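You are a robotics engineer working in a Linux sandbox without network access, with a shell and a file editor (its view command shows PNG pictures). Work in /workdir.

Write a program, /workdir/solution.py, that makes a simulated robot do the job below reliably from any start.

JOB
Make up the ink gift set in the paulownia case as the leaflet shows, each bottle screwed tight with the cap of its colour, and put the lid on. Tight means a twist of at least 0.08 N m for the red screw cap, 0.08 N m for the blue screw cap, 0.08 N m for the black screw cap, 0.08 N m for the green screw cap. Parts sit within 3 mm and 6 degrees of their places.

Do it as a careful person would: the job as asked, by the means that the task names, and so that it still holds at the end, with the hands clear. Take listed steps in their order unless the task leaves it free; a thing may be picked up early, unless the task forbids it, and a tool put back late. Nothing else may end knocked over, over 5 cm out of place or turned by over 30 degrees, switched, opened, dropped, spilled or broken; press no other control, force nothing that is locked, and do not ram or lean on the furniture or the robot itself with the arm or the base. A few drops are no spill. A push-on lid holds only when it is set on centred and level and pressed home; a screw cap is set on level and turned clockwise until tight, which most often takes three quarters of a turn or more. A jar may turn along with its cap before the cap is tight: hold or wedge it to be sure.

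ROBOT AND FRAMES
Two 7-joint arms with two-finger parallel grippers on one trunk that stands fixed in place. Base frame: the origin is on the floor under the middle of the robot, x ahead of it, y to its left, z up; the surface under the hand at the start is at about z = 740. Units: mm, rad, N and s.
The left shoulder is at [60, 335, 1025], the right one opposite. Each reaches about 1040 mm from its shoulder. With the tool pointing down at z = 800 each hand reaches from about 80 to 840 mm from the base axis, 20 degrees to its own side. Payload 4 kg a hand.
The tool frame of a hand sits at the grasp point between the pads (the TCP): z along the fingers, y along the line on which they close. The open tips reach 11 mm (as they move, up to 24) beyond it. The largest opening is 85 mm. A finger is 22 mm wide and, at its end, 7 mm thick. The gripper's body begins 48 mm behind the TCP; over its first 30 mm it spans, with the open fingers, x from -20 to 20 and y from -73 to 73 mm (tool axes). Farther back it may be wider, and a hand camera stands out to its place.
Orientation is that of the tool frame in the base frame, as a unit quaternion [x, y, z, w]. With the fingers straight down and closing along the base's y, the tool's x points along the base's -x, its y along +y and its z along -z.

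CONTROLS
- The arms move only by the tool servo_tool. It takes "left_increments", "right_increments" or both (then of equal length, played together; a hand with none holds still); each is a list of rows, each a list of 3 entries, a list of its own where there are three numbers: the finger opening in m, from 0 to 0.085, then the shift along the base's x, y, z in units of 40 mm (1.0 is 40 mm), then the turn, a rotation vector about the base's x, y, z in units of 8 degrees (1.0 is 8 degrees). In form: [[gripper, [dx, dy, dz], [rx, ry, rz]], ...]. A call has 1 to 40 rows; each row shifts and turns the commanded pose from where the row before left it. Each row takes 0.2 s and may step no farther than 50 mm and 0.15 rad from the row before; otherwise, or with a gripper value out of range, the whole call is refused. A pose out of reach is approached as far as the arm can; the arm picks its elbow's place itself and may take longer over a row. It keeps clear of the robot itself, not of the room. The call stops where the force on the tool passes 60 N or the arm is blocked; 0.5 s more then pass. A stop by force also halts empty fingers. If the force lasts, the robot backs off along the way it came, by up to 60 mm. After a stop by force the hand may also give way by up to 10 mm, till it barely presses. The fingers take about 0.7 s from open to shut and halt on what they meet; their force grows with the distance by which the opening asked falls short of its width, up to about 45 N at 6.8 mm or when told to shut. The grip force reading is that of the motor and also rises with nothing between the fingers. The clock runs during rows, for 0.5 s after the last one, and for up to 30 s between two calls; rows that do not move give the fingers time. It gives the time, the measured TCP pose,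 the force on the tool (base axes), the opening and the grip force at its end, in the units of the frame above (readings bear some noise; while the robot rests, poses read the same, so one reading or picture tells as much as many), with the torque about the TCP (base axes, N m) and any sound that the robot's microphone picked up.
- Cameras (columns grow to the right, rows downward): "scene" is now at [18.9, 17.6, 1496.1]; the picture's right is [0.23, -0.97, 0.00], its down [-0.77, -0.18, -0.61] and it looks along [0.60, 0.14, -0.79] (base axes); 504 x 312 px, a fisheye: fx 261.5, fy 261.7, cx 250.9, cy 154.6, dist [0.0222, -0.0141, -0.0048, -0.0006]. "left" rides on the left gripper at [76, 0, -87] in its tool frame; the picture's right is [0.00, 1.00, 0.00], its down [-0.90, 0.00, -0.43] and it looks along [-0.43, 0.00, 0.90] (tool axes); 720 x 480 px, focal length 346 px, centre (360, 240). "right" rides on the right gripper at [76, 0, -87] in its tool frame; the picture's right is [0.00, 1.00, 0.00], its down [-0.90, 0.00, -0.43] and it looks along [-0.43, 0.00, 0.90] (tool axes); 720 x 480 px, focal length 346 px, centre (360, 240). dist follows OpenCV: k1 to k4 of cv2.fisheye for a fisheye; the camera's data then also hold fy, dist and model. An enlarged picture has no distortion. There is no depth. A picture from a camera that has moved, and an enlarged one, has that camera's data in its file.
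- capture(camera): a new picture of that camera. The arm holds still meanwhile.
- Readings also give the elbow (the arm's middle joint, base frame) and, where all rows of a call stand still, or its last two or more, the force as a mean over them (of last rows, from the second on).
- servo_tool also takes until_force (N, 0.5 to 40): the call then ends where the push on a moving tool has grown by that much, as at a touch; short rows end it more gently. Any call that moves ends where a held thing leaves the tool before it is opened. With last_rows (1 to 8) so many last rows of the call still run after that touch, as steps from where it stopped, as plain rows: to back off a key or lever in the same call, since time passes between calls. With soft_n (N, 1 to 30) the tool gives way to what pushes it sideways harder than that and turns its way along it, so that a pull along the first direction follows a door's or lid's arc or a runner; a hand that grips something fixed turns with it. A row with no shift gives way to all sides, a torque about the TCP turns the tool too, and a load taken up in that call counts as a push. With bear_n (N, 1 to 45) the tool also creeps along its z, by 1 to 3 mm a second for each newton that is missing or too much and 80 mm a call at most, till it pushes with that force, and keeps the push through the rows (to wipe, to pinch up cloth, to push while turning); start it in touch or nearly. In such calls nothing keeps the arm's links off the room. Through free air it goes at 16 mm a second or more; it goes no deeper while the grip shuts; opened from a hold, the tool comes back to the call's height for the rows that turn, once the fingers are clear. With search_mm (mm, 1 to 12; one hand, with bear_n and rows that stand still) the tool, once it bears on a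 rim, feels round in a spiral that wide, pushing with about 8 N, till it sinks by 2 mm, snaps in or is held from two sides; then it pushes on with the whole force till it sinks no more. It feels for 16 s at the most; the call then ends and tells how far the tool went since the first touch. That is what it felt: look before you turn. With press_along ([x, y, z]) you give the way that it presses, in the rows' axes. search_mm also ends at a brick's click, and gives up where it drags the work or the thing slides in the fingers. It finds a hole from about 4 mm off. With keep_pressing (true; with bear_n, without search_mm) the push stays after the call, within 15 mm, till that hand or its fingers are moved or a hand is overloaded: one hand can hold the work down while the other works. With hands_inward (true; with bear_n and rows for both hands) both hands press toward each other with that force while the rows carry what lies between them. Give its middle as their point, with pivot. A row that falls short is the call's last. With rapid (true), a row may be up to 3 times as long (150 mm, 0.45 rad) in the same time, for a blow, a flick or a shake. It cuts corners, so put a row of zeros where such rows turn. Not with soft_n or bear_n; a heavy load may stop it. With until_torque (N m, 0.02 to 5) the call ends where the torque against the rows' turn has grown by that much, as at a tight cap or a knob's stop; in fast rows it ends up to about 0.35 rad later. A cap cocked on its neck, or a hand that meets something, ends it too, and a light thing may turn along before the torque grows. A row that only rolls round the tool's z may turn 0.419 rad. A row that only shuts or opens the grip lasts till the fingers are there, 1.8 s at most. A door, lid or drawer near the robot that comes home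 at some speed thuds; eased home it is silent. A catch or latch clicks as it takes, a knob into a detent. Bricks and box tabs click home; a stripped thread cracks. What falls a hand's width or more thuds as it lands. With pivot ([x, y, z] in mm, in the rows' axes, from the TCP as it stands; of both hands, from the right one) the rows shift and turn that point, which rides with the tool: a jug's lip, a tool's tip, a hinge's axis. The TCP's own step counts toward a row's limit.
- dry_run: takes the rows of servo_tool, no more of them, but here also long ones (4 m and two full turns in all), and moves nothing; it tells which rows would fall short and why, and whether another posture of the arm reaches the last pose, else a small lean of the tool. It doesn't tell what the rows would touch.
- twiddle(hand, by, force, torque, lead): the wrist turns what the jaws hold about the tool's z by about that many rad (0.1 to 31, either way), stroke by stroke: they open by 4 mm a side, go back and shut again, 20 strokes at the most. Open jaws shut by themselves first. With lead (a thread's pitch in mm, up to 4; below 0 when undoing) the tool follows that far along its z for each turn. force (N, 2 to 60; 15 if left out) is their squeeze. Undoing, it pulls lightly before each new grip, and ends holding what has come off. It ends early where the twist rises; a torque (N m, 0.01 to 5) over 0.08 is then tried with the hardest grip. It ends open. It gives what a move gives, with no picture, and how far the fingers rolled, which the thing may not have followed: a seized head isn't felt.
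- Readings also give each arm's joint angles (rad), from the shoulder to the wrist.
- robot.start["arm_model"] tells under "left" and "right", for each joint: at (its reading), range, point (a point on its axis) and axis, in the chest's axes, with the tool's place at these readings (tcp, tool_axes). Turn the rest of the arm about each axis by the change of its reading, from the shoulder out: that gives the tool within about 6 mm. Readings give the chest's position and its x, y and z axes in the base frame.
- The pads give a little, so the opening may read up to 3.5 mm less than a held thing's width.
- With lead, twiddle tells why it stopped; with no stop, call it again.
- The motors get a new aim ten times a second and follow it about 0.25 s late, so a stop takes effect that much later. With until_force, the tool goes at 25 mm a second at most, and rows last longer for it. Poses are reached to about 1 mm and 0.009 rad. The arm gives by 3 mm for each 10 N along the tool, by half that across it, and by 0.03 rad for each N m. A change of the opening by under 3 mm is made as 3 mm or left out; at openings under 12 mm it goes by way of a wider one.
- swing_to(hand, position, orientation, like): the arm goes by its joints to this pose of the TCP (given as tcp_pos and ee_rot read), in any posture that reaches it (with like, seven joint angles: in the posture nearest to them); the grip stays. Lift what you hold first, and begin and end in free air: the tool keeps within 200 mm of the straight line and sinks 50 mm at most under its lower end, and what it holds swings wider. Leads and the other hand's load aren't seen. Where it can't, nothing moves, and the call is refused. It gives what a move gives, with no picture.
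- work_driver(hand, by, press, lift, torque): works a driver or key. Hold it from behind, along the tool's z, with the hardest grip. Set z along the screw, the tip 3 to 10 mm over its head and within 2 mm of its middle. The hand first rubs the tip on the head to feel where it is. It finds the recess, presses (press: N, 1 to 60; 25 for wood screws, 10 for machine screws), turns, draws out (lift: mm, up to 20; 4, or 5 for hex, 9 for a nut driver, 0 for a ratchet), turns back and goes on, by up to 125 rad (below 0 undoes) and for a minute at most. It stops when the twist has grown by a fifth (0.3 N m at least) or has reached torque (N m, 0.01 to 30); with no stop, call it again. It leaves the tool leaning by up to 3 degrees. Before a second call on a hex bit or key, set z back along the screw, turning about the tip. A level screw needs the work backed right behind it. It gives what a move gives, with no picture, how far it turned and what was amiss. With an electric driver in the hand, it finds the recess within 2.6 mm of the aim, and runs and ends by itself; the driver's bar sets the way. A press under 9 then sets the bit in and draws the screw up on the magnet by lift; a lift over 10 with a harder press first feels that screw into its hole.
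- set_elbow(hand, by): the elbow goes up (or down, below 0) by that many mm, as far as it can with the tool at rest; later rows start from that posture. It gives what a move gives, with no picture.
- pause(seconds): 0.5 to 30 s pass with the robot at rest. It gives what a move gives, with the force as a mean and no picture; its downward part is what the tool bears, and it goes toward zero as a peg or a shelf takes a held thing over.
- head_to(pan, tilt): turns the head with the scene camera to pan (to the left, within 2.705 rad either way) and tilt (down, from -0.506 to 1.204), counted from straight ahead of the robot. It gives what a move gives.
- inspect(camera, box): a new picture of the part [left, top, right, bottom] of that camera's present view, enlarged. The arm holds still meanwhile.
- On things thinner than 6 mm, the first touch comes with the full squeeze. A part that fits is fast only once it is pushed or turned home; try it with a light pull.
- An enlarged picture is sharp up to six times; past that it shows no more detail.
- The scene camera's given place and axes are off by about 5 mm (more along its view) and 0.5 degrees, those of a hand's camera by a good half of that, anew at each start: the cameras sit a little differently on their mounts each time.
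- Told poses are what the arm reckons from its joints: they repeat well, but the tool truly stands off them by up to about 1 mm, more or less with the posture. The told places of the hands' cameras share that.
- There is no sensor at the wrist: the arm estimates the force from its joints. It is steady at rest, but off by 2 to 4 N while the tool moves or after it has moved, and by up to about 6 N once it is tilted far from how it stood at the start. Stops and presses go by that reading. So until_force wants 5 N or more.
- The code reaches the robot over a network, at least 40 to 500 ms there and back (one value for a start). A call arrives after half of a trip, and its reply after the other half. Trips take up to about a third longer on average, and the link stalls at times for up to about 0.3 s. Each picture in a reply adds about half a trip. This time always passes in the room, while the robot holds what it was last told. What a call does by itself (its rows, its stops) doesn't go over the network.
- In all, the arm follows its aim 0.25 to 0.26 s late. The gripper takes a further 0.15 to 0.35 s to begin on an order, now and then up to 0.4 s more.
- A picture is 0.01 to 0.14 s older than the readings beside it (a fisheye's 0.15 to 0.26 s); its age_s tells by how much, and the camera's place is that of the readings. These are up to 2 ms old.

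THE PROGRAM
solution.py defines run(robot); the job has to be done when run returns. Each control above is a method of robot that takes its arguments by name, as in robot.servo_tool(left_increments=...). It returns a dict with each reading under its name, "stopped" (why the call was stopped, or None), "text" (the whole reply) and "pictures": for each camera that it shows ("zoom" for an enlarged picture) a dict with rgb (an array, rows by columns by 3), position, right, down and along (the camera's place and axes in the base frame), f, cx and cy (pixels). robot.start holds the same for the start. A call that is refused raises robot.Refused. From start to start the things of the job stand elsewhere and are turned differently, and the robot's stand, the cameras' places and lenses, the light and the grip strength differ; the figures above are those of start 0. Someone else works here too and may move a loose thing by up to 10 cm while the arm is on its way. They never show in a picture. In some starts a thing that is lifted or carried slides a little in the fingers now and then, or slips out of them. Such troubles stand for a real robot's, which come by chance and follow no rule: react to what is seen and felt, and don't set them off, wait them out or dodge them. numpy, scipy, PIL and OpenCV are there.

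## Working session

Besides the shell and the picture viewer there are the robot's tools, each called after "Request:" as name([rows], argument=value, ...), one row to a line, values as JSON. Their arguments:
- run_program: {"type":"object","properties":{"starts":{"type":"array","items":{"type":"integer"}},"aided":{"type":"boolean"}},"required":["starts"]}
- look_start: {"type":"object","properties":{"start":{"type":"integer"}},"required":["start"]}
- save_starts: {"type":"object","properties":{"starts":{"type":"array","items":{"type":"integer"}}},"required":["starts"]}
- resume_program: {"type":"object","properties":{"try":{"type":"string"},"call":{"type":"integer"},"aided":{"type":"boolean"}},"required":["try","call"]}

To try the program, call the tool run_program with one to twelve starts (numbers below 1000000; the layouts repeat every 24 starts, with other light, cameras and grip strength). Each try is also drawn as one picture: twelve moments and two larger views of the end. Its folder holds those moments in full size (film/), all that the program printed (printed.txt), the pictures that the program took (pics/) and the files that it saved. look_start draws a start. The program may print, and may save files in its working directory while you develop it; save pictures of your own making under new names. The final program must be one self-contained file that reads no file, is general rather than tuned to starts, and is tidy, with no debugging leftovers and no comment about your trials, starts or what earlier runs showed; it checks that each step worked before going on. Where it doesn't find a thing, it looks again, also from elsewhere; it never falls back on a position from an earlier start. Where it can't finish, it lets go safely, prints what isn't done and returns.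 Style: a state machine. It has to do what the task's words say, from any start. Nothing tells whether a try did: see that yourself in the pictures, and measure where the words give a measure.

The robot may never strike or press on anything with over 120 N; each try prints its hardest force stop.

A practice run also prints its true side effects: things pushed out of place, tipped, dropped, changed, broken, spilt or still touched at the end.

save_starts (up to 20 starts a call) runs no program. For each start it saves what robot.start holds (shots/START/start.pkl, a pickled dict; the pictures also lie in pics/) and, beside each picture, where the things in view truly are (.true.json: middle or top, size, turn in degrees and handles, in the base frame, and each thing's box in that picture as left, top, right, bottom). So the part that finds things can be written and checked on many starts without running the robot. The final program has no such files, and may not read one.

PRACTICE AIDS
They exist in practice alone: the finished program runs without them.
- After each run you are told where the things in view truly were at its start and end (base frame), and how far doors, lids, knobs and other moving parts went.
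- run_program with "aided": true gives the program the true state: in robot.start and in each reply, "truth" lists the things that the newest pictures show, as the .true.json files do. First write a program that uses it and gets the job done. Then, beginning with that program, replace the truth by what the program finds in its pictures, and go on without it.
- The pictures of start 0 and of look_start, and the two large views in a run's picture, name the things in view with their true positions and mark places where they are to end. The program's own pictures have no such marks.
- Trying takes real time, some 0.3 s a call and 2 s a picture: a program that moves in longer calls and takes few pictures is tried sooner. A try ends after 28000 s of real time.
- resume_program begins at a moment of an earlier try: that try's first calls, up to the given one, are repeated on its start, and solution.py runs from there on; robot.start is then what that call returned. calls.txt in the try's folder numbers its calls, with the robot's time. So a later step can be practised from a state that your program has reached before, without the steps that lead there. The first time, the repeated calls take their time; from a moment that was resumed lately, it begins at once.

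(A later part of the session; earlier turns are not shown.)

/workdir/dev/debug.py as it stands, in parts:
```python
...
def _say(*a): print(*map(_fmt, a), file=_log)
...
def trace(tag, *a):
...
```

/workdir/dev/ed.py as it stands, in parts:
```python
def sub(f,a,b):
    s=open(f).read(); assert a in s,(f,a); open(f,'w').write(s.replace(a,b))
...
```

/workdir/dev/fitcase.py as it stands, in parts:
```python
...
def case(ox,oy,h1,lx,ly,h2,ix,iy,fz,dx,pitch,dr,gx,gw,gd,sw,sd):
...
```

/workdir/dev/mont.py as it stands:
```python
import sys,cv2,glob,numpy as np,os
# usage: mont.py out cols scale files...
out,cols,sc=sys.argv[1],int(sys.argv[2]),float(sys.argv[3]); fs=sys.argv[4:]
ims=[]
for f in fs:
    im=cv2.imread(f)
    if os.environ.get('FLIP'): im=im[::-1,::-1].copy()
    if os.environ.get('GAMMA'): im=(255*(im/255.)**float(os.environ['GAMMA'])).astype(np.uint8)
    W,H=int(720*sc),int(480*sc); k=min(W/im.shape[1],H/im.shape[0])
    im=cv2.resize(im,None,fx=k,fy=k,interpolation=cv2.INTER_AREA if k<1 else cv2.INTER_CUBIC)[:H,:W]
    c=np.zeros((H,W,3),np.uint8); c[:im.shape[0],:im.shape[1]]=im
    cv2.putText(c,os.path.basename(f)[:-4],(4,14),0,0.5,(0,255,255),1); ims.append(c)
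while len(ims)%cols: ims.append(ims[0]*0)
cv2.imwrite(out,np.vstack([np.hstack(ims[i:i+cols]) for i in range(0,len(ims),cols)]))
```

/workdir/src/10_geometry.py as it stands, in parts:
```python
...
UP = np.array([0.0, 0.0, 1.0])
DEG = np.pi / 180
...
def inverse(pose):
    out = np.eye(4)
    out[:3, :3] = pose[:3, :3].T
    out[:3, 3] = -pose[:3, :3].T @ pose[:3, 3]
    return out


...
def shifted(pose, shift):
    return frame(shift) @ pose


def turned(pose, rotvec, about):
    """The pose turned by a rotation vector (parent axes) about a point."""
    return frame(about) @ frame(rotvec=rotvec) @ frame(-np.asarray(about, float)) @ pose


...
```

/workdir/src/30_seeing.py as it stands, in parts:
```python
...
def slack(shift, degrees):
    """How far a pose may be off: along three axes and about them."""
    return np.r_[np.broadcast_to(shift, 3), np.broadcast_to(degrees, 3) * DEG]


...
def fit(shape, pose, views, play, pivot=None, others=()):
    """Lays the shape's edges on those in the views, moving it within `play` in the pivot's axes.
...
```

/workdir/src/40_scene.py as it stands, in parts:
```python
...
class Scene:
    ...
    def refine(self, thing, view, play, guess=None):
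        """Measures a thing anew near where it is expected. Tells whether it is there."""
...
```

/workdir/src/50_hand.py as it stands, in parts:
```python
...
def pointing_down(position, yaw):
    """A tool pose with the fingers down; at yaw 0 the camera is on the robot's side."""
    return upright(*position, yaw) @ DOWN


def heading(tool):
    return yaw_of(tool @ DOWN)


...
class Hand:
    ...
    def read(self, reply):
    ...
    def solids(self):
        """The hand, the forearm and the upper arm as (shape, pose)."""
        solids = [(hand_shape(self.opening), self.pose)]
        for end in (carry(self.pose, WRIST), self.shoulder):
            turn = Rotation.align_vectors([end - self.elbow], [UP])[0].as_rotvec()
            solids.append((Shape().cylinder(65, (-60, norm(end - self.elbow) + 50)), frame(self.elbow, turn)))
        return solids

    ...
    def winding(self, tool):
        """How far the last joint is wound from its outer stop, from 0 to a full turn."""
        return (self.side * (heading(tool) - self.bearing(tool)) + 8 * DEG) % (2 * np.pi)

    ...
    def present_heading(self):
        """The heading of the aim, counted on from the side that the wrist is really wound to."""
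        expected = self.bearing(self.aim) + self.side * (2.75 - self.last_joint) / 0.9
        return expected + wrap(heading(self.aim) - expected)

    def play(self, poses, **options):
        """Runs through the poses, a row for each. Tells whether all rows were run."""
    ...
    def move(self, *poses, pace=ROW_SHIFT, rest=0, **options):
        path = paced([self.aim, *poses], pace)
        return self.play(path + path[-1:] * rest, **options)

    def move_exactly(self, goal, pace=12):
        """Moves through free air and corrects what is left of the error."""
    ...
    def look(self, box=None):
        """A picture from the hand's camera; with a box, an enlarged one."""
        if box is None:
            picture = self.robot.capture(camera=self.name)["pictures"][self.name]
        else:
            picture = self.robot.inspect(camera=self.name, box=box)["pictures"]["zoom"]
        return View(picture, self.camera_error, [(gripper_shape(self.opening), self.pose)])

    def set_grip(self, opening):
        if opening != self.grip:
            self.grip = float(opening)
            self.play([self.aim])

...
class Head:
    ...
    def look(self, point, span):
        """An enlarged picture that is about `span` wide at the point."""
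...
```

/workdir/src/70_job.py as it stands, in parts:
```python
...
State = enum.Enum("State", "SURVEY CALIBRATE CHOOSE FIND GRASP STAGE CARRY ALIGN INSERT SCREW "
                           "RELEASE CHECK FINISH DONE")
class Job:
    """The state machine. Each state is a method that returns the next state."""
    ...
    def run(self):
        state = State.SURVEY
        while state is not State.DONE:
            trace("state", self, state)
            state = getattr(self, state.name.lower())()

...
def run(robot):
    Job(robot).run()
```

```bash
cd /workdir && cat src/70* dev/debug.py dev/lib.py dev/ed.py dev/lg.sh dev/build.sh dev/x_stop.py; ls runs
```

```text
# ---------------------------------------------------------------- the job

State = enum.Enum("State", "SURVEY CALIBRATE CHOOSE FIND GRASP STAGE CARRY ALIGN INSERT SCREW "
                           "RELEASE CHECK FINISH DONE")


class Job:
    """The state machine. Each state is a method that returns the next state."""

    def __init__(self, robot):
        self.robot = robot
        self.hands = [Hand(robot, "left"), Hand(robot, "right")]
        self.head = Head(robot, self.hands)
        self.scene = Scene()
        self.hand = self.part = self.hold = self.target = None

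    def run(self):
        state = State.SURVEY
        while state is not State.DONE:
            trace("state", self, state)
            state = getattr(self, state.name.lower())()

    def use(self, hand):
        if self.hand not in (None, hand):
            self.hand.park()
        self.hand = hand

    def travel(self, goal):
        """Takes the working hand to the goal, over the things and round the leaflet."""
        hand = self.hand
        bodies = [(hand_shape(hand.grip), np.eye(4))]
        if self.hold is not None:
            bodies.append((self.part.shape, self.hold))
        below = max(pose[2, 3] - carry(pose @ offset, shape.hull())[:, 2].min()
                    for pose in (hand.aim, goal) for shape, offset in bodies)
        leaflet = [thing for thing in self.scene.others() if thing.kind is LEAFLET]
        for detour in (0, 60, 120, 180):
            route = hand.route(goal, CARRY_HEIGHT + below, detour)
            if all(clearance(shape, pose @ offset, leaflet) > 15
                   for pose in route[1:-2] for shape, offset in bodies):
                break
        return hand.move(*route, rest=2)

    def survey(self):
        for hand in sorted(self.hands, key=lambda hand: hand.side * hand.pose[1, 3]):
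            hand.park()
        maps = [TableMap(self.head.look(np.array([570, y, TABLE]), 720)) for y in (350, -350, 0)]
        if not self.scene.locate(self.scene.case, maps[-1:]):
            return State.FINISH
        self.scene.orient(self.scene.case, maps[-1].view)
        self.maps = maps
        return State.CALIBRATE

    def calibrate(self):
        case = self.scene.case
        for hand in self.hands[::-1]:
            self.use(hand)
            views = []
            for yaw in np.arange(4) * 90 * DEG * hand.side:
                self.travel(viewpoint(hand, case.position, yaw, 150))
                hand.spread_elbow()
                views.append(hand.look())
            hand.camera_error, case.pose, share = calibrate(views, case.pose)
            trace("note", "calibrated", hand.camera_error, case.pose, share)
        view = self.head.look(case.position, 330)
        seen, share = fit(case.shape, case.pose, [view], slack((22, 22, 8), (0.5, 0.5, 1.5)))
        self.head.camera_error = inverse(view.told) @ case.pose @ inverse(seen) @ view.pose
        trace("note", "head", self.head.camera_error, share)
        for table_map in self.maps:
            table_map.view.pose = table_map.view.told @ self.head.camera_error
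        self.scene.survey([TableMap(table_map.view) for table_map in self.maps])
        self.scene.fill_rack(self.maps[0].view)
        return State.CHOOSE

    def choose(self):
        self.part = next((part for part in self.scene.parts if not part.packed), None)
        return State.FIND if self.part else State.FINISH

    def find(self):
        scene, part = self.scene, self.part
        stand = scene.rest if part.kind is PEN else part
        self.use(min(self.hands, key=lambda hand: norm(hand.shoulder - stand.position)))
        hand = self.hand
        hand.grip = 85.0
        yaw = hand.bearing(pointing_down(stand.position, 0)) + hand.side * 0.3
        if stand.kind.sides == 2:
            yaw += wrap(yaw_of(stand.pose) + np.pi / 2 - yaw, np.pi)
        self.travel(viewpoint(hand, stand.position, yaw))
        hand.spread_elbow()
        view = hand.look()
        if part.kind.width < 6:
            found = scene.refine(part, view, level_slack(8, 3))
        else:
            found = scene.locate(stand, [TableMap(view)])
        if not found:
            return State.FINISH
        if part.kind is BED:
            scene.orient(part, view)
        if part.kind is LID:
            trace("note", "brand", brand_evidence(view, part.pose))
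            if brand_evidence(view, part.pose) < 0:
                part.pose = part.pose @ HALF_TURN
        if part.kind is PEN:
            fits = [glint_fit(view, stand.pose @ turn @ frame((9, 0, 13)), slack((1, 1, 0), 0.6))
                    for turn in (np.eye(4), HALF_TURN)]
            trace("orient", part, fits)
            part.pose = stand.pose @ (np.eye(4) if fits[0][1] > fits[1][1] else HALF_TURN) @ frame((9, 0, 13))
        return State.GRASP

    def grasp(self):
        scene, part = self.scene, self.part
        grasp = plan_grasp(scene, self.hands, part)
        trace("note", "grasp", grasp.hand.name, grasp.tool[:3, 3], heading(grasp.tool) / DEG,
              lean_of(grasp.tool) @ grasp.tool[:3, :3] / DEG, grasp.direct)
        self.use(grasp.hand)
        hand, planned = self.hand, part.pose
        hand.grip = part.kind.width + FINGER_ROOM
        depth = part.shape.hull()[:, 2].max() - part.kind.tips
        self.travel(hand.pulled_in(grasp.tool @ frame((0, 0, -depth - 30))))
        view = hand.look()
        if part.kind is not PEN:
            scene.refine(part, view, level_slack(3, 2))
        tool = part.pose @ inverse(planned) @ grasp.tool
        hand.move_exactly(tool @ frame((0, 0, -depth - 3)))
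        hand.move(tool, pace=8, rest=2)
        hand.set_grip(max(0.0, part.kind.width - 7))
        self.hold = inverse(hand.pose) @ tool @ grasp.hold
        trace("note", "closed", hand.opening, hand.force, inverse(hand.pose) @ tool)
        off = inverse(hand.pose) @ tool
        self.hold = frame(off[:3, 3] * (1, 0, 1), rotvec_of(off) * (0, 1, 0)) @ grasp.hold
        hand.move(shifted(tool, 20 * UP), pace=8)
        return State.CARRY if grasp.direct else State.STAGE

    def stage(self):
        hand, part = self.hand, self.part
        part.pose = free_spot(self.scene, part)
        tool = part.pose @ inverse(self.hold)
        self.travel(shifted(tool, 12 * UP))
        hand.move(shifted(tool, -6 * UP), pace=3, until_force=7)
        trace("note", "staged", hand.pose @ self.hold, hand.force)
        hand.set_grip(part.kind.width + FINGER_ROOM)
        self.hold = None
        hand.move(hand.aim @ frame((0, 0, -25)), pace=12)
        return State.FIND

    def carry(self):
        part, hand = self.part, self.hand
        self.place = part.place
        natural = heading(self.scene.case.pose @ part.place @ inverse(self.hold))
        wanted = {SHORT_DIVIDER: np.pi, BOTTLE: np.pi, CAP: np.pi, CUP: hand.side * np.pi / 2}.get(part.kind)
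        if wanted is not None:
            turn = wanted - natural
            if part.kind.sides:
                turn -= wrap(turn, 2 * np.pi / part.kind.sides)
            self.hold = self.hold @ upright(0, 0, 0, -turn)
        self.target = self.scene.case.pose @ self.place
        self.travel(self.tool_at(part.kind.entry + 10))
        return State.ALIGN

    def tool_at(self, height):
        return shifted(self.target, height * UP) @ inverse(self.hold)

    def sight(self):
        """Measures the case and the held part together, with the hand's camera and the head's."""
        part, hand, case = self.part, self.hand, self.scene.case
        part.pose = hand.pose @ self.hold
        near, far = hand.look(), self.head.look(case.position + 30 * UP, 300)
        others = self.scene.solids(case)
        here, share = fit(case.shape, case.pose, [near], slack((4, 4, 1.5), (0.2, 0.2, 2)), hand.pose, others)
        trace("anchor", near, case, here, share, others, hand.pose)
        seen, share = fit(case.shape, here, [far], slack((3, 3, 1.5), 0.15), others=others)
        trace("anchor", far, case, seen, share, others, hand.pose)
        far.pose = here @ inverse(seen) @ far.pose
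        pads = hand.pose @ frame((0, 0, 15))
        twist = 8 if part.kind is BOTTLE else 0.3
        if part.kind is not PEN:
            fits = []
            for play in (slack((0.7, 1, 0.5), (0.3, 0.3, min(twist, 1))), slack((6, 1, 6), (0.3, 5, twist))):
                fits.append(fit(part.shape, part.pose, [near, far], play, pads, self.scene.solids(part)))
                trace("inhand", [near, far], part, *fits[-1], self.scene.solids(part), pads)
            (steady, steady_share), (slid, slid_share) = fits
            part.pose = slid if slid_share > steady_share + 0.06 else steady
            self.hold = inverse(hand.pose) @ part.pose
        self.target = here @ self.place
        case.pose = upright(*here[:2, 3], TABLE, yaw_of(here))
        return far

    def align(self):
        part = self.part
        for _ in range(part.kind.sides or 1):
            view = self.sight()
            if part.kind not in FRONT_EVIDENCE:
                break
            evidence = FRONT_EVIDENCE[part.kind](view, part.pose)
            trace("note", "front", float(evidence))
            if evidence > 0:
                break
            self.hold = self.hold @ upright(0, 0, 0, 2 * np.pi / part.kind.sides)
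            self.place = part.place
            self.target = self.scene.case.pose @ self.place
            self.travel(self.tool_at(part.kind.entry + 10))
        return State.INSERT

    def height(self):
        """How far the highest corner of the held part is above where it belongs."""
        hull = self.part.shape.hull()
        return (carry(inverse(self.target) @ self.hand.pose @ self.hold, hull) - hull)[:, 2].max()

    def wiggle(self, tool, radius):
        """Rubs the part round in small circles, turning it a little to and fro."""
        poses = []
        twist = radius / max(norm(self.part.shape.hull()[:, :2]).max(), 40)
        for angle in np.arange(16) * np.pi / 4:
            pose = shifted(tool, radius * np.array([np.cos(angle), np.sin(angle), 0]))
            poses.append(turned(pose, UP * twist * np.sin(1.5 * angle), pose[:3, 3]))
        self.hand.play(poses + [tool] * 3)

    def where(self, tag):
        hand = self.hand
        trace("note", tag, self.height(), inverse(self.target) @ hand.pose @ self.hold, hand.force, hand.torque)

    def enter(self):
        part, hand = self.part, self.hand
        entry, long = part.kind.entry, part.kind in (LONG_DIVIDER, BED, LID)
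        hand.move_exactly(self.tool_at(entry + 3), 5)
        radii = iter((0.9, 1.2, 0.9, 1.6, 1.2))
        while self.height() > max(entry - 6, part.kind.drop + 1):
            goal = min(self.height(), entry) - 3.5
            hand.move(self.tool_at(goal), pace=2, rest=2)
            if long:
                self.sight()
            self.where("dip")
            if self.height() > max(goal + 1.5, part.kind.drop + 1):
                radius = next(radii, None)
                if radius is None:
                    return False
                self.wiggle(self.tool_at(self.height() - 2.5), radius)
                if long:
                    self.sight()
                self.where("wiggled")
        return True

    def insert(self):
        part, hand = self.part, self.hand
        if not self.enter():
            hand.move(self.tool_at(part.kind.entry + 10), pace=4, rest=2)
            self.retries = getattr(self, "retries", 0) + 1
            return State.ALIGN if self.retries < 4 else State.FINISH
        if part.kind is CAP:
            return State.SCREW
        hand.move(self.tool_at(part.kind.drop - (0 if part.kind.drop else 3)), pace=6, until_force=15)
        self.where("down")
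        return State.RELEASE

    def screw(self):
        return State.RELEASE

    def release(self):
        part, hand = self.part, self.hand
        hand.set_grip(part.kind.width + 8)
        self.hold = None
        hand.move(shifted(hand.aim, 25 * UP), pace=12)
        return State.CHECK

    def check(self):
        part, hand = self.part, self.hand
        hand.grip = 85.0
        hand.move(hand.pulled_in(shifted(hand.aim, 40 * UP)), rest=2)
        part.pose, part.packed = self.target, True
        view = hand.look()
        if part.kind is not PEN:
            self.scene.refine(part, view, slack((2, 2, 4), 1.5))
        part.pose = self.scene.case.pose @ part.place
        return State.CHOOSE

    def finish(self):
        self.use(None)
        return State.DONE


def run(robot):
    Job(robot).run()


# ======== development only
import pickle as _pk, traceback as _tb
np.set_printoptions(precision=2, suppress=True, linewidth=200)
_log = open('log.txt', 'w', buffering=1)
_S = dict(n=0, calls=0, clock=0, truth=None)
def _six(p): return np.r_[p[:3, 3], rotvec_of(p) / DEG]
def _fmt(x):
    if isinstance(x, np.ndarray):
        if x.shape == (4, 4): x = _six(x)
        return '[' + ' '.join('%.2f' % v if abs(v) < 10 else '%.1f' % v for v in x) + ']'
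    return '%.2f' % x if isinstance(x, float) else str(x)
def _say(*a): print(*map(_fmt, a), file=_log)
def _draw(tag, v, shape, pose, others):
    im = (255 * (np.clip(v.image[:, :, ::-1], 0, 255) / 255.) ** 0.75).astype(np.uint8).copy()
    m = Match(v, shape, pose, 2, others); px = v.project(carry(pose, m.points)); ok = m.found.copy(); ok[m.found] = np.abs(m.errors(pose)) < 1
    for u, o in zip(px, ok): cv2.circle(im, tuple(int(round(x * 16)) for x in u), 12, (0, 255, 0) if o else (0, 0, 255), -1, cv2.LINE_AA, 4)
    _S['n'] += 1; name = 'd%03d_%s.jpg' % (_S['n'], tag.replace(' ', '')); cv2.imwrite(name, im); return name[:4]
def _truth(pose, shape):
    if not _S['truth']: return ''
    h = shape.hull(); c = carry(pose, (h.min(0) + h.max(0)) / 2)
    t = min(_S['truth'], key=lambda t: norm(np.array(t['centre']) - c))
    return 'T:' + _fmt(c - t['centre']) + ' yaw %.1f tilt %s' % (wrap(yaw_of(pose) - t['yaw'] * DEG) / DEG, t.get('tilt'))
_dumpf = open('fits.pkl', 'wb')
_View0 = View.__init__
def _View1(s, *a): _View0(s, *a); s.call = _S['calls']
View.__init__ = _View1
def _plain(o): return [(sh.boxes, sh.cylinders, p) for sh, p in o]
def _dump(tag, name, vs, guess, pose, others, pivot=None):
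    _pk.dump(dict(tag=tag, name=name, views=[(v.call, v.pose, _plain(v.hiders)) for v in vs], guess=guess, pose=pose, others=_plain(others), pivot=pivot, truth=_S['truth']), _dumpf); _dumpf.flush()
def trace(tag, *a):
    if tag == 'refine': _dump(tag, a[0].name, [a[1]], a[2], a[3], a[5])
    if tag == 'anchor': _dump(tag, 'case', [a[0]], a[1].pose, a[2], a[4], a[5])
    if tag == 'inhand': _dump(tag, a[1].name, a[0], a[1].pose, a[2], a[4], a[5])
    if tag == 'state':
        job, st = a; _S['job'] = job; _say('==', st.name, job.part.name if job.part else '', 'call', _S['calls'], 't', int(_S['clock']))
        _pk.dump(dict(things=[(t.pose, t.packed) for t in job.scene.things], hands=[(h.camera_error, h.aim, h.grip) for h in job.hands], head=job.head.camera_error,
                      hand=job.hand and job.hand.name, part=job.part and job.part.name, state=st.name, extra={k: v for k, v in vars(job).items() if isinstance(v, np.ndarray)}, moved=_S.get('moved')), open('state%03d.pkl' % _S['calls'], 'wb'))
        if 'HOOK' in globals(): HOOK(job, st)
    elif tag == 'note': _say('  ', *a)
    elif tag == 'text': _say('  ', ' / '.join(l for l in a[0]['text'].split('\n') if not l.startswith(('left_', 'right_', 'chest', 'head', 'clock', 'left joints', 'right joints'))).replace('the force on the tool changed by as much as was asked; the commanded pose now lies on the row', 'FORCE'))
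    elif tag == 'play':
        hand, n, opt, r = a
        if r['stopped'] or 'stopped' in r['text'] or 'short' in r['text'] or 'sound' in r['text'] or 'heard' in r['text']: trace('text', r)
    elif tag == 'locate': _say('   locate', a[0].name, *['%.2f/%.2f %s' % (f[1], f[2], _fmt(f[3][:2, 3])) for f in a[1][:2]], _truth(a[1][0][3], a[0].shape) if a[1] else '')
    elif tag == 'refine':
        th, v, g, p, s, o = a; _say('   refine', inverse(g) @ p, float(s), _truth(p, th.shape), _draw('refine', v, th.shape, p, o))
    elif tag == 'orient': _say('   orient', *[float(f[1]) for f in a[1]])
    elif tag == 'anchor':
        v, case, p, s, o, tool = a; piv = upright(*tool[:2, 3], TABLE + 30); _say('   anchor', inverse(piv) @ p @ inverse(case.pose) @ piv, float(s), _draw('anchor', v, case.shape, p, o))
    elif tag == 'inhand':
        vs, part, p, s, o, pads = a
        _say('   inhand', inverse(pads) @ p @ inverse(part.pose) @ pads, float(s), *([_truth(p, part.shape)] + [_draw('inhand', v, part.shape, p, o) for v in vs] if len(vs) > 1 else []))
class _Spy:
    def __init__(s, r): s.r = r
    def __getattr__(s, k):
        f = getattr(s.r, k)
        if k in ('start', 'Refused'): return f
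        def g(**kw):
            r = f(**kw); _S['calls'] += 1; _S['clock'] = r.get('clock', _S['clock'])
            if 'left_tcp_pos' in r: _S['moved'] = _S['calls']
            if r.get('truth'): _S['truth'] = r['truth'] if isinstance(r['truth'], list) else r['truth'].get('things')
            return r
        return g
_run = run
def run(robot):
    try: _run(_Spy(robot))
    except Exception: _say(_tb.format_exc())
# offline helpers: loads the sources and stored pictures
import glob,json,os,time,sys
for _f in sorted(glob.glob('/workdir/src/*.py')): exec(compile(open(_f).read(),_f,'exec'))
np.set_printoptions(precision=2,suppress=True,linewidth=170)
def load(f):
    p=json.load(open(f[:-4]+'.json')); p['rgb']=np.ascontiguousarray(cv2.imread(f)[:,:,::-1]); return p
_M=np.eye(4); _a=np.radians(25.5); _M[:3,:3]=np.c_[[0,1,0],[-np.cos(_a),0,-np.sin(_a)],[-np.sin(_a),0,np.cos(_a)]]; _M[:3,3]=[76.3,0,-86.4]
def view_of(f,opening=12,err=np.eye(4)):
    v=View(load(f),err,[]); v.file=f
    if v.told[2,3]<1400: v.tool=v.told@inverse(_M); v.hiders=[(gripper_shape(opening),v.tool)]
    return v
def canvas(v,k=2,gamma=0.75):
    return cv2.resize((255*(np.clip(v.image[:,:,::-1],0,255)/255.)**gamma).astype(np.uint8),None,fx=k,fy=k,interpolation=cv2.INTER_CUBIC)
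def dots(im,px,k,col,r=1):
    for u in px: cv2.circle(im,tuple(int(round(((x+.5)*k-.5)*16)) for x in np.clip(u,-1e4,1e4)),int(16*r),col,-1,cv2.LINE_AA,4)
def overlay(v,shape,pose,k=2,im=None,others=()):
    im=canvas(v,k) if im is None else im
    m=Match(v,shape,pose,2,others); px=v.project(carry(pose,m.points)); ok=m.found.copy(); ok[m.found]=np.abs(m.errors(pose))<1
    dots(im,px[ok],k,(0,255,0)); dots(im,px[~ok],k,(0,0,255)); return im
def six(p): return np.r_[p[:3,3],rotvec_of(p)/DEG]
def xyw(p): return np.r_[p[:3,3],yaw_of(p)/DEG]
def truth(k):
    T={}
    for c in ('scene','left','right'):
        for t in json.load(open(f'/workdir/shots/{k}/pics/000_{c}.true.json'))['things']:
            n=t['name']
            if n=='short divider': n+=str(t['centre'])
            T[n]=upright(*t['centre'][:2],t['foot_top_z'][0],t['yaw']*DEG)
    if 'long divider' in T: T['rack']=T['long divider']@frame((0,-30,-8))
    if 'gift glass pen' in T: T['rest']=T['gift glass pen']@frame((-9,0,0)); T['rest'][2,3]=740
    return T
def sub(f,a,b):
    s=open(f).read(); assert a in s,(f,a); open(f,'w').write(s.replace(a,b))
def cut(f,a,b,new):
    s=open(f).read(); i=s.index(a); j=s.index(b,i) if b else len(s); open(f,'w').write(s[:i]+new+s[j:])
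G,T,V,C,M,S,H,P,J,D='src/10_geometry.py','src/20_things.py','src/30_seeing.py','src/35_colours.py','src/37_marks.py','src/40_scene.py','src/50_hand.py','src/60_plan.py','src/70_job.py','dev/debug.py'
#!/bin/bash
# lg.sh run pattern-of-part [filter]: log lines of the parts that match
awk -v p="$2" '/^==/{on=($0~p)} on' /workdir/runs/$1/log.txt | grep -v -E "^== (CHOOSE|CARRY|RELEASE|GRASP|ALIGN|CHECK|INSERT)" | grep -E "${3:-.}" | sed -e "s/'s line.*//" -e 's/^ *//' | cut -c1-${W:-200}
#!/bin/bash
# build.sh [extra files]: development build with trace hook
cd /workdir; cat src/*.py dev/debug.py "$@" > solution.py; python3 -m py_compile solution.py
def HOOK(job, st):
    if st is State.SCREW: raise RuntimeError('stop')
002_start1
004_start1
005_start1
006_start1
007_start2
008_start0
008_start10
008_start11
008_start12
008_start16
008_start18
008_start22
008_start3
008_start8
008_start9
009_start0
010_start0
010_start22
010_start9
011_start0
012_start16
012_start22
012_start9
```

```bash
cd /workdir && W=170 dev/lg.sh 012_start22 'short' | head -120
```

```text
== FIND short divider 1 call 56 t 112
refine [0.67 -0.37 -0.03 -0.00 -0.00 0.21] 0.90 T:[0.71 0.89 -0.12] yaw 0.3 tilt 0 d022
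grasp left [761.7 287.9 785.8] 179.35 [-0.00 0.01 0.00] True
refine [0.54 0.08 -0.07 0.00 -0.00 0.55] 0.92 T:[1.25 0.96 -0.19] yaw 0.9 tilt 0 d023
closed 4.90 [1.30 -0.10 1.10] [-0.66 -0.06 0.37 -0.12 0.01 0.22]
anchor [1.04 -0.27 -0.82 -0.01 0.03 0.03] 0.99 d024
anchor [0.98 0.14 -0.98 -0.00 0.05 0.02] 0.96 d025
inhand [-0.09 -0.49 -0.12 -0.01 -0.00 -0.00] 0.75 T:[0.86 0.14 -0.67] yaw 0.1 tilt 0 d026 d027
inhand [-3.55 -0.16 -5.83 -0.01 2.13 -0.03] 0.83 T:[-2.30 -0.21 5.02] yaw 0.1 tilt 0 d028 d029
dip 27.75 [0.99 0.11 27.7 0.11 -0.11 -0.04] [0.60 0.50 0.30] [-0.16 0.22 -0.12]
dip 24.65 [0.89 -0.19 24.6 0.11 -0.11 -0.04] [0.90 1.00 1.90] [-0.45 0.10 -0.08]
stopped in row 5 (left hand): FORCE
down 7.20 [1.56 -0.66 6.96 -0.00 -0.57 0.08] [0.40 -0.30 1.60] [0.09 -0.06 0.14]
refine [0.00 -0.07 0.20 0.02 0.00 0.36] 0.98 T:[-1.70 0.43 -0.62] yaw 0.4 tilt 0 d030
== FIND short divider 2 call 76 t 143
refine [0.86 -0.46 -0.04 0.00 -0.00 0.36] 0.95 T:[0.99 -0.20 -0.13] yaw 0.5 tilt 0 d031
grasp left [761.0 227.8 785.8] 179.49 [-0.00 0.01 0.00] True
refine [0.41 0.18 -0.07 -0.00 -0.00 0.04] 0.94 T:[1.40 -0.02 -0.20] yaw 0.5 tilt 0 d032
closed 4.90 [2.10 0.50 1.60] [-0.00 0.92 0.38 0.11 0.01 0.13]
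anchor [3.07 -0.50 -0.67 -0.02 0.02 -0.43] 0.94 d033
anchor [2.86 -0.04 -0.94 -0.02 0.03 -0.44] 0.94 d034
inhand [0.17 -0.31 -0.03 -0.03 -0.00 -0.01] 0.76 T:[2.07 0.00 0.53] yaw 0.1 tilt 0 d035 d036
inhand [0.55 -0.30 -0.08 -0.04 0.87 -0.02] 0.78 T:[2.57 -0.00 0.58] yaw 0.1 tilt 0 d037 d038
dip 27.68 [0.02 0.09 27.6 -0.01 0.20 0.04] [0.90 2.30 2.40] [-0.37 0.10 -0.03]
dip 24.28 [-0.08 0.69 24.2 -0.01 0.20 0.04] [-0.70 0.70 2.00] [-0.28 -0.06 -0.17]
down 0.68 [0.43 0.20 0.60 -0.01 0.20 0.04] [-0.80 1.10 6.60] [-0.10 -0.05 -0.08]
refine [-1.19 0.54 3.05 0.04 -0.22 0.09] 0.94 T:[0.16 0.54 2.38] yaw -0.3 tilt 0 d039
== FIND short divider 3 call 98 t 175
refine [1.27 -0.06 -0.02 -0.00 0.00 0.38] 0.97 T:[0.50 0.20 -0.11] yaw 0.5 tilt 0 d040
grasp left [759.6 168.2 786.4] 179.51 [-0.00 3.01 -0.00] True
refine [0.30 -0.05 -0.07 -0.00 -0.00 0.19] 0.91 T:[0.79 0.15 -0.17] yaw 0.7 tilt 0 d041
closed 4.90 [1.70 0.40 0.90] [-0.34 0.05 -0.12 -0.12 0.15 -0.17]
anchor [0.16 0.34 -0.52 -0.02 0.01 -0.06] 0.99 d042
anchor [0.04 0.87 -0.92 -0.02 0.02 -0.08] 0.97 d043
inhand [0.05 -0.36 -0.05 0.01 -0.03 -0.09] 0.74 T:[1.24 0.10 -1.02] yaw -0.3 tilt 0 d044 d045
inhand [-1.32 -0.32 -5.09 0.05 2.90 -0.05] 0.78 T:[0.05 0.07 3.95] yaw -0.3 tilt 0 d046 d047
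dip 27.21 [0.10 -0.49 27.2 0.16 0.01 0.06] [-0.50 0.50 0.60] [-0.12 -0.10 0.01]
dip 23.31 [0.50 -0.49 23.3 0.16 0.01 0.06] [-0.30 1.30 0.80] [-0.21 0.08 -0.18]
down -0.09 [0.50 -0.56 -0.10 0.04 0.00 0.06] [-1.00 1.50 6.10] [-0.08 0.20 -0.22]
refine [0.00 -0.20 0.28 0.06 0.00 0.17] 0.99 T:[0.24 0.12 -0.24] yaw -0.3 tilt 0 d048
== FIND short divider 4 call 119 t 205
refine [2.01 0.09 -0.05 -0.00 -0.00 0.58] 0.96 T:[1.33 0.34 -0.13] yaw 0.7 tilt 0 d049
grasp left [758.5 108.4 786.8] 179.71 [-0.00 6.01 -0.00] True
refine [-3.49 -0.12 0.13 -0.00 -0.00 -0.12] 0.89 T:[-2.16 0.23 0.00] yaw 0.6 tilt 0 d050
closed 4.90 [0.30 1.30 1.30] [-0.25 -0.15 0.09 -0.03 0.06 0.07]
stopped in row 1 (left hand): the held thing left the tool; the commanded pose is now the measured one
anchor [0.00 -0.00 -0.00 0.00 0.00 -0.00] 0.00 d051
anchor [-0.01 0.05 -0.95 -0.02 0.03 0.02] 1.00 d052
inhand [0.19 -0.37 -0.06 -0.01 -0.01 -0.00] 0.49 T:[-1.53 0.77 25.6] yaw -0.3 tilt 0 d053 d054
inhand [3.82 -0.39 5.16 -0.01 -1.90 -0.01] 0.63 T:[2.33 0.76 20.8] yaw -0.3 tilt 0 d055 d056
dip 27.91 [-0.00 -0.35 27.9 -0.10 -0.07 -0.02] [-0.60 1.20 1.10] [-0.35 -0.03 -0.06]
dip 24.51 [-0.30 -0.06 24.5 -0.10 -0.07 -0.02] [1.50 0.70 1.10] [-0.19 0.25 -0.23]
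down -3.31 [-0.19 0.15 -3.33 -0.10 0.04 -0.02] [1.50 1.50 -0.20] [-0.28 0.20 -0.15]
refine [0.00 -0.50 -0.01 0.15 0.00 0.25] 0.44 T:[-0.13 -49.2 -0.01] yaw -0.2 tilt 0 d057
```

```bash
cd /workdir && for s in 9 16 22; do echo start $s; W=120 dev/lg.sh 012_start$s 'bottle' 'front|==|grasp'; done
```

```text
start 9
== FIND red bottle call 185 t 404
grasp left [670.8 199.1 800.1] 22.36 [-0.00 -0.01 -0.00] True
front -0.40
front -0.40
front -0.40
front -0.05
== FIND blue bottle call 219 t 483
grasp left [560.6 393.3 800.4] 36.62 [0.00 -0.01 0.00] True
front -0.40
front -0.40
front -0.04
front -0.40
== FIND black bottle call 253 t 558
grasp left [554.8 527.5 800.3] 58.94 [0.00 -0.00 0.00] True
front -0.40
front -0.40
front -0.14
front -0.40
== FIND green bottle call 286 t 632
grasp left [558.8 331.5 800.2] 29.25 [-0.00 -0.00 -0.00] True
front -0.40
front -0.40
front -0.40
front -0.03
start 16
== FIND red bottle call 194 t 332
grasp left [689.3 456.8 800.4] 50.26 [0.00 -0.00 0.00] True
front -0.40
front -0.07
front -0.40
front -0.40
== FIND blue bottle call 228 t 394
grasp left [429.8 36.5 800.3] -5.01 [0.00 -0.01 -0.00] True
front -0.40
front -0.40
front -0.40
front -0.02
== FIND black bottle call 261 t 457
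grasp left [570.0 459.1 800.2] 49.81 [0.00 -0.01 0.00] True
front -0.40
front -0.40
front -0.40
front 0.05
== FIND green bottle call 293 t 511
grasp left [475.3 470.0 800.3] 59.67 [-0.00 -0.00 -0.00] True
front -0.40
front 0.09
start 22
== FIND red bottle call 191 t 317
grasp left [537.7 275.5 800.2] 30.55 [0.00 -0.00 0.00] True
front -0.40
front 0.28
== FIND blue bottle call 217 t 357
grasp left [677.0 448.9 800.2] 50.48 [0.00 -0.00 0.00] True
front -0.40
front -0.40
front 0.34
== FIND black bottle call 245 t 399
grasp left [436.2 76.9 800.4] -7.51 [0.00 -0.00 0.00] True
front 0.36
== FIND green bottle call 265 t 429
grasp left [441.2 253.3 800.2] 21.68 [0.00 0.00 0.00] True
front -0.40
front -0.40
front 0.28
```

```bash
cd /workdir/runs/012_start22 && ls | head -5; python3 ../../dev/mont.py /workdir/view/a.jpg 3 0.8 d050*.jpg d027*.jpg d029*.jpg d026*.jpg d028*.jpg d039*.jpg; cat printed.txt | head; sed -n 118,135p calls.txt | cut -c1-200
```

```text
calls.txt
d001_refine.jpg
d002_refine.jpg
d003_anchor.jpg
d004_anchor.jpg
118 205.2 s servo_tool
119 205.2 s capture
120 209.2 s servo_tool
121 209.2 s capture
122 213.1 s servo_tool
123 213.2 s capture
124 214.9 s servo_tool
125 216.4 s servo_tool
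126 217.6 s servo_tool
127 218.8 s servo_tool
128 219.3 s servo_tool
129 219.4 s capture
130 220.5 s head_to
131 220.6 s inspect
132 229.4 s servo_tool
133 232.6 s servo_tool
134 233.8 s servo_tool
135 235.5 s servo_tool
```

View /workdir/view/a.jpg

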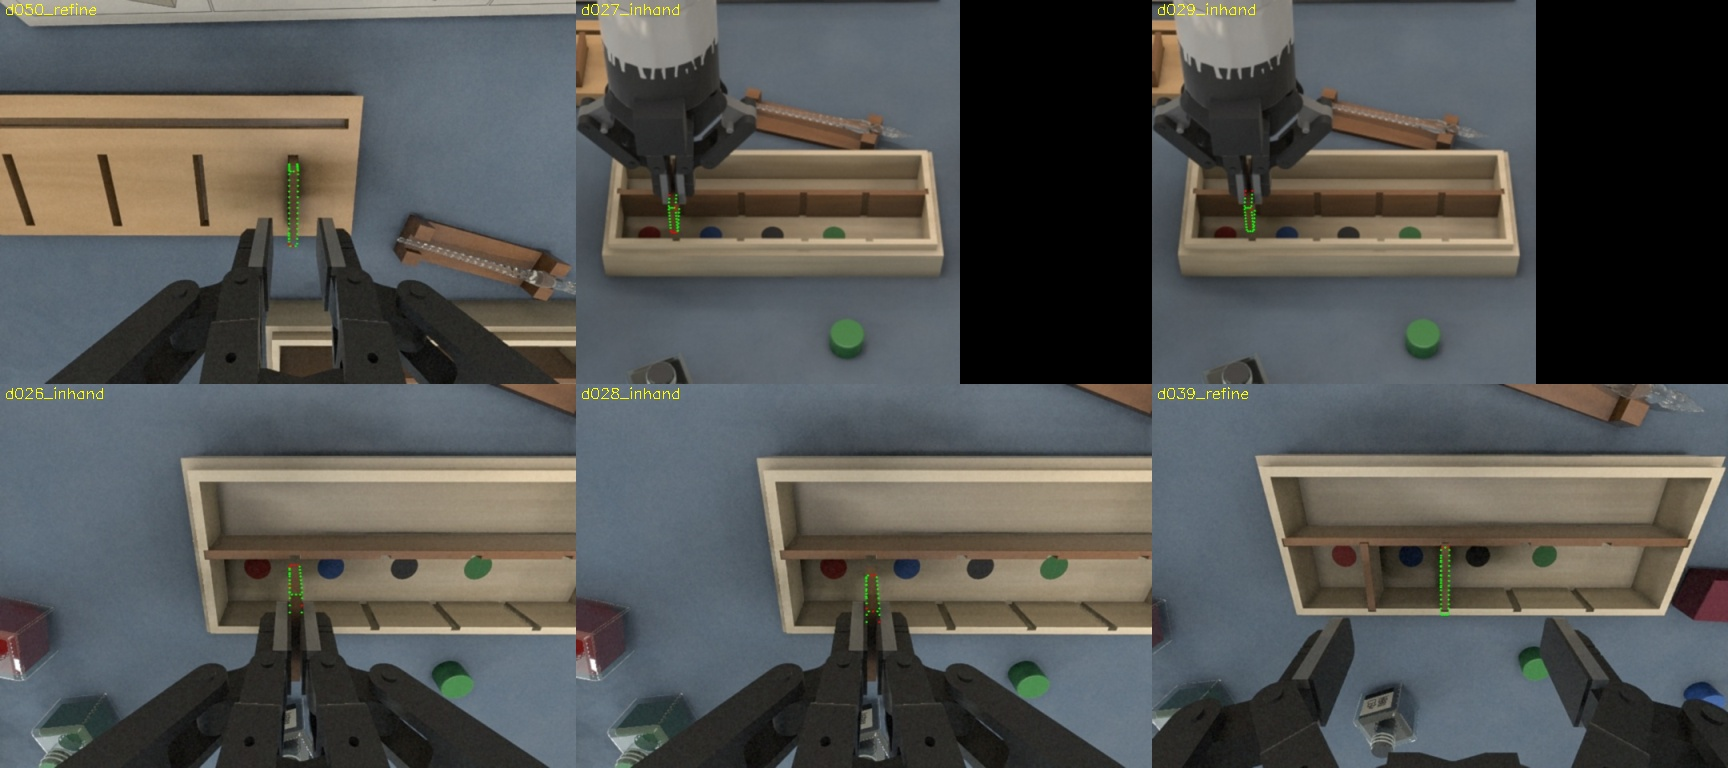

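```bash
cd /workdir && cat > dev/resume.sh <<'EOF'
#!/bin/bash
# resume.sh RUN CALL [extras]: dev build that starts from a saved state; prints the call to resume at
cd /workdir; R=$1; N=$2; shift 2
python3 - "$R" "$N" <<'PY'
import sys,pickle,base64
raw=open('/workdir/runs/%s/state%03d.pkl'%(sys.argv[1],int(sys.argv[2])),'rb').read(); st=pickle.loads(raw)
print('state',st['state'],st['part'],'resume at call',st['moved'])
open('/workdir/dev/_resume.py','w').write('''
import base64 as _b64
def _restore(robot):
    st=_pk.loads(_b64.b64decode(%r)); job=Job(robot)
    for t,(p,k) in zip(job.scene.things,st['things']): t.pose,t.packed=p,k
    for h,(e,a,g) in zip(job.hands,st['hands']): h.camera_error,h.aim,h.grip=e,a,g
    job.head.camera_error=st['head']
    job.hand=next((h for h in job.hands if h.name==st['hand']),None)
    job.part=next((p for p in job.scene.parts if p.name==st['part']),None)
    for k,v in st['extra'].items():
        try: setattr(job,k,v)
        except AttributeError: pass
    return job,State[st['state']]
def _run(robot):
    job,state=_restore(robot); job.run(state)
'''%base64.b64encode(raw))
PY
dev/build.sh dev/_resume.py "$@"
EOF
chmod +x dev/resume.sh
python3 - <<'EOF'
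exec(open('dev/ed.py').read())
sub(J,"""    def run(self):
        state = State.SURVEY
""","""    def run(self, state=State.SURVEY):
""")
EOF
cat > dev/x_screw.py <<'EOF'
def _run(robot):
    job,state=_restore(robot); h=job.hand
    tot=0
    def roll(step,n,rest=0,**o):
        nonlocal tot
        a=h.present_heading()
        ps=[turned(h.aim,UP*step*k,h.aim[:3,3]) for k in range(1,n+1)]
        ok=h.play(ps+ps[-1:]*rest,**o)
        tot+=a-h.present_heading()
        _say('roll',float(tot),ok,h.pose[:3,3],h.force,h.torque,'wind',float(h.winding(h.pose)/DEG),'j7',h.last_joint)
        return ok
    h.play([h.aim]*8,bear_n=18); trace('text',dict(text=h.report)); _say(h.pose[:3,3],h.aim[:3,3],h.force,h.torque)
    stops=0
    for stroke in range(4):
        while h.winding(h.aim)>45*DEG and stops<3:
            if not roll(-0.1,6,bear_n=18,until_torque=0.3): stops+=1
        trace('text',dict(text=h.report))
        if stops>=3: break
        h.play([h.aim]*6,bear_n=2); _say(h.pose[:3,3],h.force,h.torque)
        h.set_grip(36)
        roll(0.4,13,2); h.set_grip(18); h.play([h.aim]*8,bear_n=18); _say(h.pose[:3,3],h.force,h.torque)
    h.play([h.aim]*6,bear_n=2); _say(h.pose[:3,3],h.force,h.torque)
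    h.set_grip(36); h.move(shifted(h.aim,60*UP),rest=2); h.look()
EOF
tail -12 runs/012_start22/log.txt | cut -c1-160; ls runs/012_start22/state*|tail -1
```

```text
    ~~~~~~~~~~~~~~^^
  File "solution.py", line 1090, in run
    trace("state", self, state)
    ~~~~~^^^^^^^^^^^^^^^^^^^^^^
  File "solution.py", line 1392, in trace
    if 'HOOK' in globals(): HOOK(job, st)
                            ~~~~^^^^^^^^^
  File "solution.py", line 1423, in HOOK
    if st is State.SCREW: raise RuntimeError('stop')
                          ^^^^^^^^^^^^^^^^^^^^^^^^^^
RuntimeError: stop

runs/012_start22/state312.pkl
```

```bash
cd /workdir && W=150 dev/lg.sh 012_start22 'red cap' | head -20; dev/resume.sh 012_start22 312 dev/x_screw.py
```

```text
== FIND red cap call 294 t 476
locate red cap 0.83/0.97 [474.2 -350.6] T:[0.20 0.40 -0.25] yaw 175.0 tilt 0
grasp right [474.2 -350.6 766.6] -30.00 [-0.00 -0.00 -0.00] True
refine [-0.71 0.14 0.15 -0.00 -0.00 -0.00] 0.88 T:[-0.50 0.54 -0.10] yaw 175.0 tilt 0 d142
closed 24.80 [0.50 0.20 -1.40] [-0.21 -0.18 0.25 0.11 -0.03 0.34]
anchor [-1.58 0.59 -0.67 0.04 0.00 -0.26] 0.92 d143
anchor [-0.86 0.45 -0.63 0.11 0.03 -0.39] 0.95 d144
inhand [0.83 -0.23 -0.25 0.02 0.01 0.00] 0.61 T:[-0.56 0.29 -1.05] yaw -125.2 tilt 0 d145 d146
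inhand [1.07 -0.24 -0.57 0.02 0.03 0.00] 0.69 T:[-0.32 0.31 -0.73] yaw -125.2 tilt 0 d147 d148
dip 9.64 [0.28 0.54 9.60 0.12 -0.13 0.26] [1.90 0.30 1.40] [-0.08 0.41 0.05]
dip 7.24 [0.08 0.64 7.20 0.12 -0.13 0.26] [2.40 -0.30 3.60] [0.04 0.51 0.12]
dip 7.14 [0.08 0.74 7.10 0.12 -0.13 0.26] [1.70 -0.90 6.60] [0.01 0.53 0.13]
== SCREW red cap call 312 t 506
Traceback (most recent call last):
File "solution.py", line 1420, in run
try: _run(_Spy(robot))
~~~~^^^^^^^^^^^^^
File "solution.py", line 1352, in run
Job(robot).run()
~~~~~~~~~~~~~~^^
state SCREW red cap resume at call 312
```

```bash
cd /workdir && sed -i 's/while h.winding(h.aim)>45\*DEG/while (h.winding(h.aim) if h.side>0 else 2*np.pi-h.winding(h.aim))>45*DEG/' dev/x_screw.py && dev/resume.sh 012_start22 312 dev/x_screw.py
```

```text
state SCREW red cap resume at call 312
```

Request:
resume_program(try="012_start22", call=312, aided=true)

```text
start 22: the program ran to its end; ended at 566 s after 30 calls; force stops 0; side effects: none; picture: runs/013_start22/film.png
truly, at the start (base frame, mm): long divider middle [802.0, 197.0, 763.0], turned -91.0 degrees; short divider middle [760.0, 288.0, 763.0], turned -1.0 degrees; short divider middle [759.0, 228.0, 763.0], turned -1.0 degrees; short divider middle [758.0, 168.0, 763.0], turned -1.0 degrees; short divider middle [757.0, 108.0, 763.0], turned -1.0 degrees; square red ink bottle middle [537.0, 275.0, 765.0], turned -106.0 degrees; square blue ink bottle middle [676.0, 448.0, 765.0], turned -85.0 degrees; square black ink bottle middle [434.0, 77.0, 765.0], turned 111.0 degrees; square green ink bottle middle [440.0, 253.0, 765.0], turned -82.0 degrees; porcelain rinse cup middle [662.0, -184.0, 764.0], turned -55.0 degrees; flocked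 pen bed middle [552.0, -280.0, 752.0], turned -94.0 degrees; gift glass pen middle [700.0, -42.0, 757.0], turned -107.0 degrees; paulownia case lid middle [798.0, -396.0, 766.0], turned -106.0 degrees; red screw cap middle [474.0, -351.0, 748.0], turned -175.0 degrees; blue screw cap middle [444.0, -221.0, 748.0], turned 131.0 degrees; black screw cap middle [622.0, -461.0, 748.0], turned -112.0 degrees
truly, at the end (base frame, mm): long divider middle [610.0, -1.0, 760.0], turned -94.0 degrees; short divider middle [590.0, 74.0, 760.0], turned -4.0 degrees; short divider middle [587.0, 25.0, 760.0], turned -4.0 degrees; short divider middle [584.0, -23.0, 760.0], turned -4.0 degrees; short divider middle [759.0, 108.0, 763.0], turned 0.0 degrees; square red ink bottle middle [591.0, 98.0, 770.0], turned -95.0 degrees; square blue ink bottle middle [589.0, 50.0, 770.0], turned -94.0 degrees; square black ink bottle middle [586.0, 1.0, 770.0], turned -94.0 degrees; square green ink bottle middle [583.0, -47.0, 770.0], turned -93.0 degrees; porcelain rinse cup middle [662.0, -184.0, 764.0], turned -55.0 degrees; flocked pen bed middle [630.0, -3.0, 757.0], turned -93.0 degrees; gift glass pen middle [630.0, -3.0, 767.0], turned -93.0 degrees; paulownia case lid middle [798.0, -396.0, 766.0], turned -106.0 degrees; red screw cap middle [591.0, 98.0, 794.0], turned -39.0 degrees; blue screw cap middle [444.0, -221.0, 748.0], turned 131.0 degrees; green screw cap middle [488.0, -55.0, 748.0], turned 42.0 degrees
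```

```bash
cd /workdir; cut -c1-260 runs/013_start22/log.txt; cat runs/013_start22/printed.txt
```

```text
   
[585.9 97.7 815.4] [585.0 97.0 812.0] [0.20 -3.00 17.9] [-0.14 0.64 0.12]
roll 0.60 True [586.4 97.8 814.9] [-2.00 -1.60 17.7] [-0.20 0.55 0.03] wind 261.91 j7 -1.48
roll 1.20 True [586.8 97.7 814.6] [-1.80 -1.00 17.4] [-0.22 0.04 0.09] wind 296.06 j7 -2.03
roll 1.80 True [586.9 97.9 814.2] [-0.80 -3.30 16.9] [0.02 0.47 -0.01] wind 330.70 j7 -2.59
   
[586.7 97.9 814.4] [3.80 1.10 1.40] [0.18 0.27 -0.04]
roll -3.40 True [585.3 97.3 811.3] [0.20 -0.30 -1.70] [0.24 0.20 0.09] wind 32.89 j7 2.35
[585.3 97.8 811.1] [-4.00 -3.30 17.8] [0.07 0.36 0.06]
roll -2.80 True [585.6 99.5 810.7] [0.40 -0.60 17.5] [-0.12 0.68 0.00] wind 67.33 j7 1.77
roll -2.20 True [586.7 100.3 810.7] [-1.60 0.80 17.6] [-0.54 0.19 -0.02] wind 101.63 j7 1.20
roll -1.60 True [588.0 100.7 809.9] [1.10 1.50 17.5] [-0.33 0.45 -0.20] wind 135.99 j7 0.64
roll -1.00 True [589.0 99.9 809.6] [0.00 2.20 20.0] [-0.37 0.06 0.05] wind 170.26 j7 0.07
roll -0.40 True [589.8 98.8 809.1] [3.00 1.00 18.3] [-0.27 0.44 -0.05] wind 204.70 j7 -0.49
roll 0.20 True [590.0 97.9 808.7] [1.90 -1.20 15.6] [-0.41 0.36 0.00] wind 238.94 j7 -1.05
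roll 0.80 True [589.4 97.0 808.3] [-0.40 -2.80 18.2] [-0.22 0.65 -0.02] wind 273.42 j7 -1.60
roll 1.40 True [588.4 96.8 808.0] [-2.60 -2.20 18.4] [-0.60 0.42 0.07] wind 307.71 j7 -2.15
roll 2.00 True [587.5 97.2 807.7] [-2.30 -4.40 15.9] [-0.13 0.24 0.07] wind 342.12 j7 -2.70
   
[587.4 97.4 807.9] [2.30 -0.20 1.80] [0.01 0.05 0.06]
roll -3.20 True [585.0 96.8 803.1] [0.40 2.30 -2.20] [-0.20 0.26 -0.08] wind 44.30 j7 2.15
[585.4 98.0 804.1] [-3.40 0.80 17.6] [-0.38 0.42 -0.09]
   stopped in row 3 (right hand): the torque grew by the amount asked; the commanded pose is now the measured one
roll -3.11 False [585.3 98.2 804.2] [-0.70 3.90 -1.30] [-0.23 0.24 -0.11] wind 49.49 j7 2.07
   stopped in row 3 (right hand): the torque grew by the amount asked; the commanded pose is now the measured one
roll -3.00 False [586.2 97.8 804.2] [-0.60 1.70 -2.40] [-0.11 0.10 0.15] wind 56.04 j7 1.97
   stopped in row 3 (right hand): the torque grew by the amount asked; the commanded pose is now the measured one
roll -2.81 False [587.2 99.9 804.1] [1.20 1.00 -1.90] [-0.21 0.27 -0.13] wind 67.05 j7 1.79
   stopped in row 3 (right hand): the torque grew by the amount asked; the commanded pose is now the measured one
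[587.3 100.0 804.1] [0.70 0.60 2.40] [-0.25 0.29 -0.12]
```

```bash
cd /workdir && cat > dev/x_screw.py <<'EOF'
def _run(robot):
    job,state=_restore(robot); h=job.hand; case=job.scene.case; cap=job.part
    tot=0
    def roll(step,n,rest=0,lead=3,**o):
        nonlocal tot
        a=h.present_heading()
        ps=[shifted(turned(h.aim,UP*step*k,h.aim[:3,3]),UP*step*k*lead/2/np.pi) for k in range(1,n+1)]
        ok=h.play(ps+ps[-1:]*rest,**o)
        if step<0: tot+=a-h.present_heading()
        _say('roll',float(tot),ok,h.pose[:3,3],h.aim[2,3],h.force,h.torque,'wind',float(h.winding(h.pose)/DEG))
        return ok
    def see():
        v=h.look(); p,s=fit(case.shape,case.pose,[v],slack((6,6,1.5),(0.2,0.2,8)),h.pose,job.scene.solids(case)); _say('case',p,float(s)); return v,p
    room=lambda:(h.winding(h.aim) if h.side>0 else 2*np.pi-h.winding(h.aim))
    def press():
        h.move(shifted(h.aim,UP*(h.pose[2,3]-h.aim[2,3]-15)),pace=4,rest=3); _say('press',h.pose[:3,3],h.force,h.torque)
    stops=0
    for stroke in range(4):
        press()
        while room()>45*DEG and stops<3 and tot<14:
            if not roll(-0.07,10,until_torque=0.25):
                stops+=1; trace('text',dict(text=h.report)); see(); press()
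        see()
        h.move(shifted(h.aim,UP*(h.pose[2,3]-h.aim[2,3])),pace=4,rest=2); _say(h.pose[:3,3],h.force,h.torque)
        h.set_grip(35); h.move(shifted(h.aim,30*UP),pace=12)
        if stops>=3 or tot>=14: break
        roll(0.4,int((2*np.pi-room()-0.2)/0.4),2,lead=0)
        v,p=see(); cap.pose=shifted(p@cap.place,3*UP); job.scene.refine(cap,v,slack((1.5,1.5,4),0.1)); _say('cap',inverse(p@cap.place)@cap.pose)
        tool=pointing_down(cap.position+UP*26.6,heading(h.aim))
        h.move_exactly(shifted(tool,18*UP)); h.move(tool,pace=8,rest=2)
        h.set_grip(18); _say('closed',h.pose[:3,3],h.force,h.torque)
    v,p=see(); cap.pose=shifted(p@cap.place,2*UP); job.scene.refine(cap,v,slack((1.5,1.5,4),0.1)); _say('cap',inverse(p@cap.place)@cap.pose)
EOF
dev/resume.sh 012_start22 312 dev/x_screw.py
```

```text
state SCREW red cap resume at call 312
```

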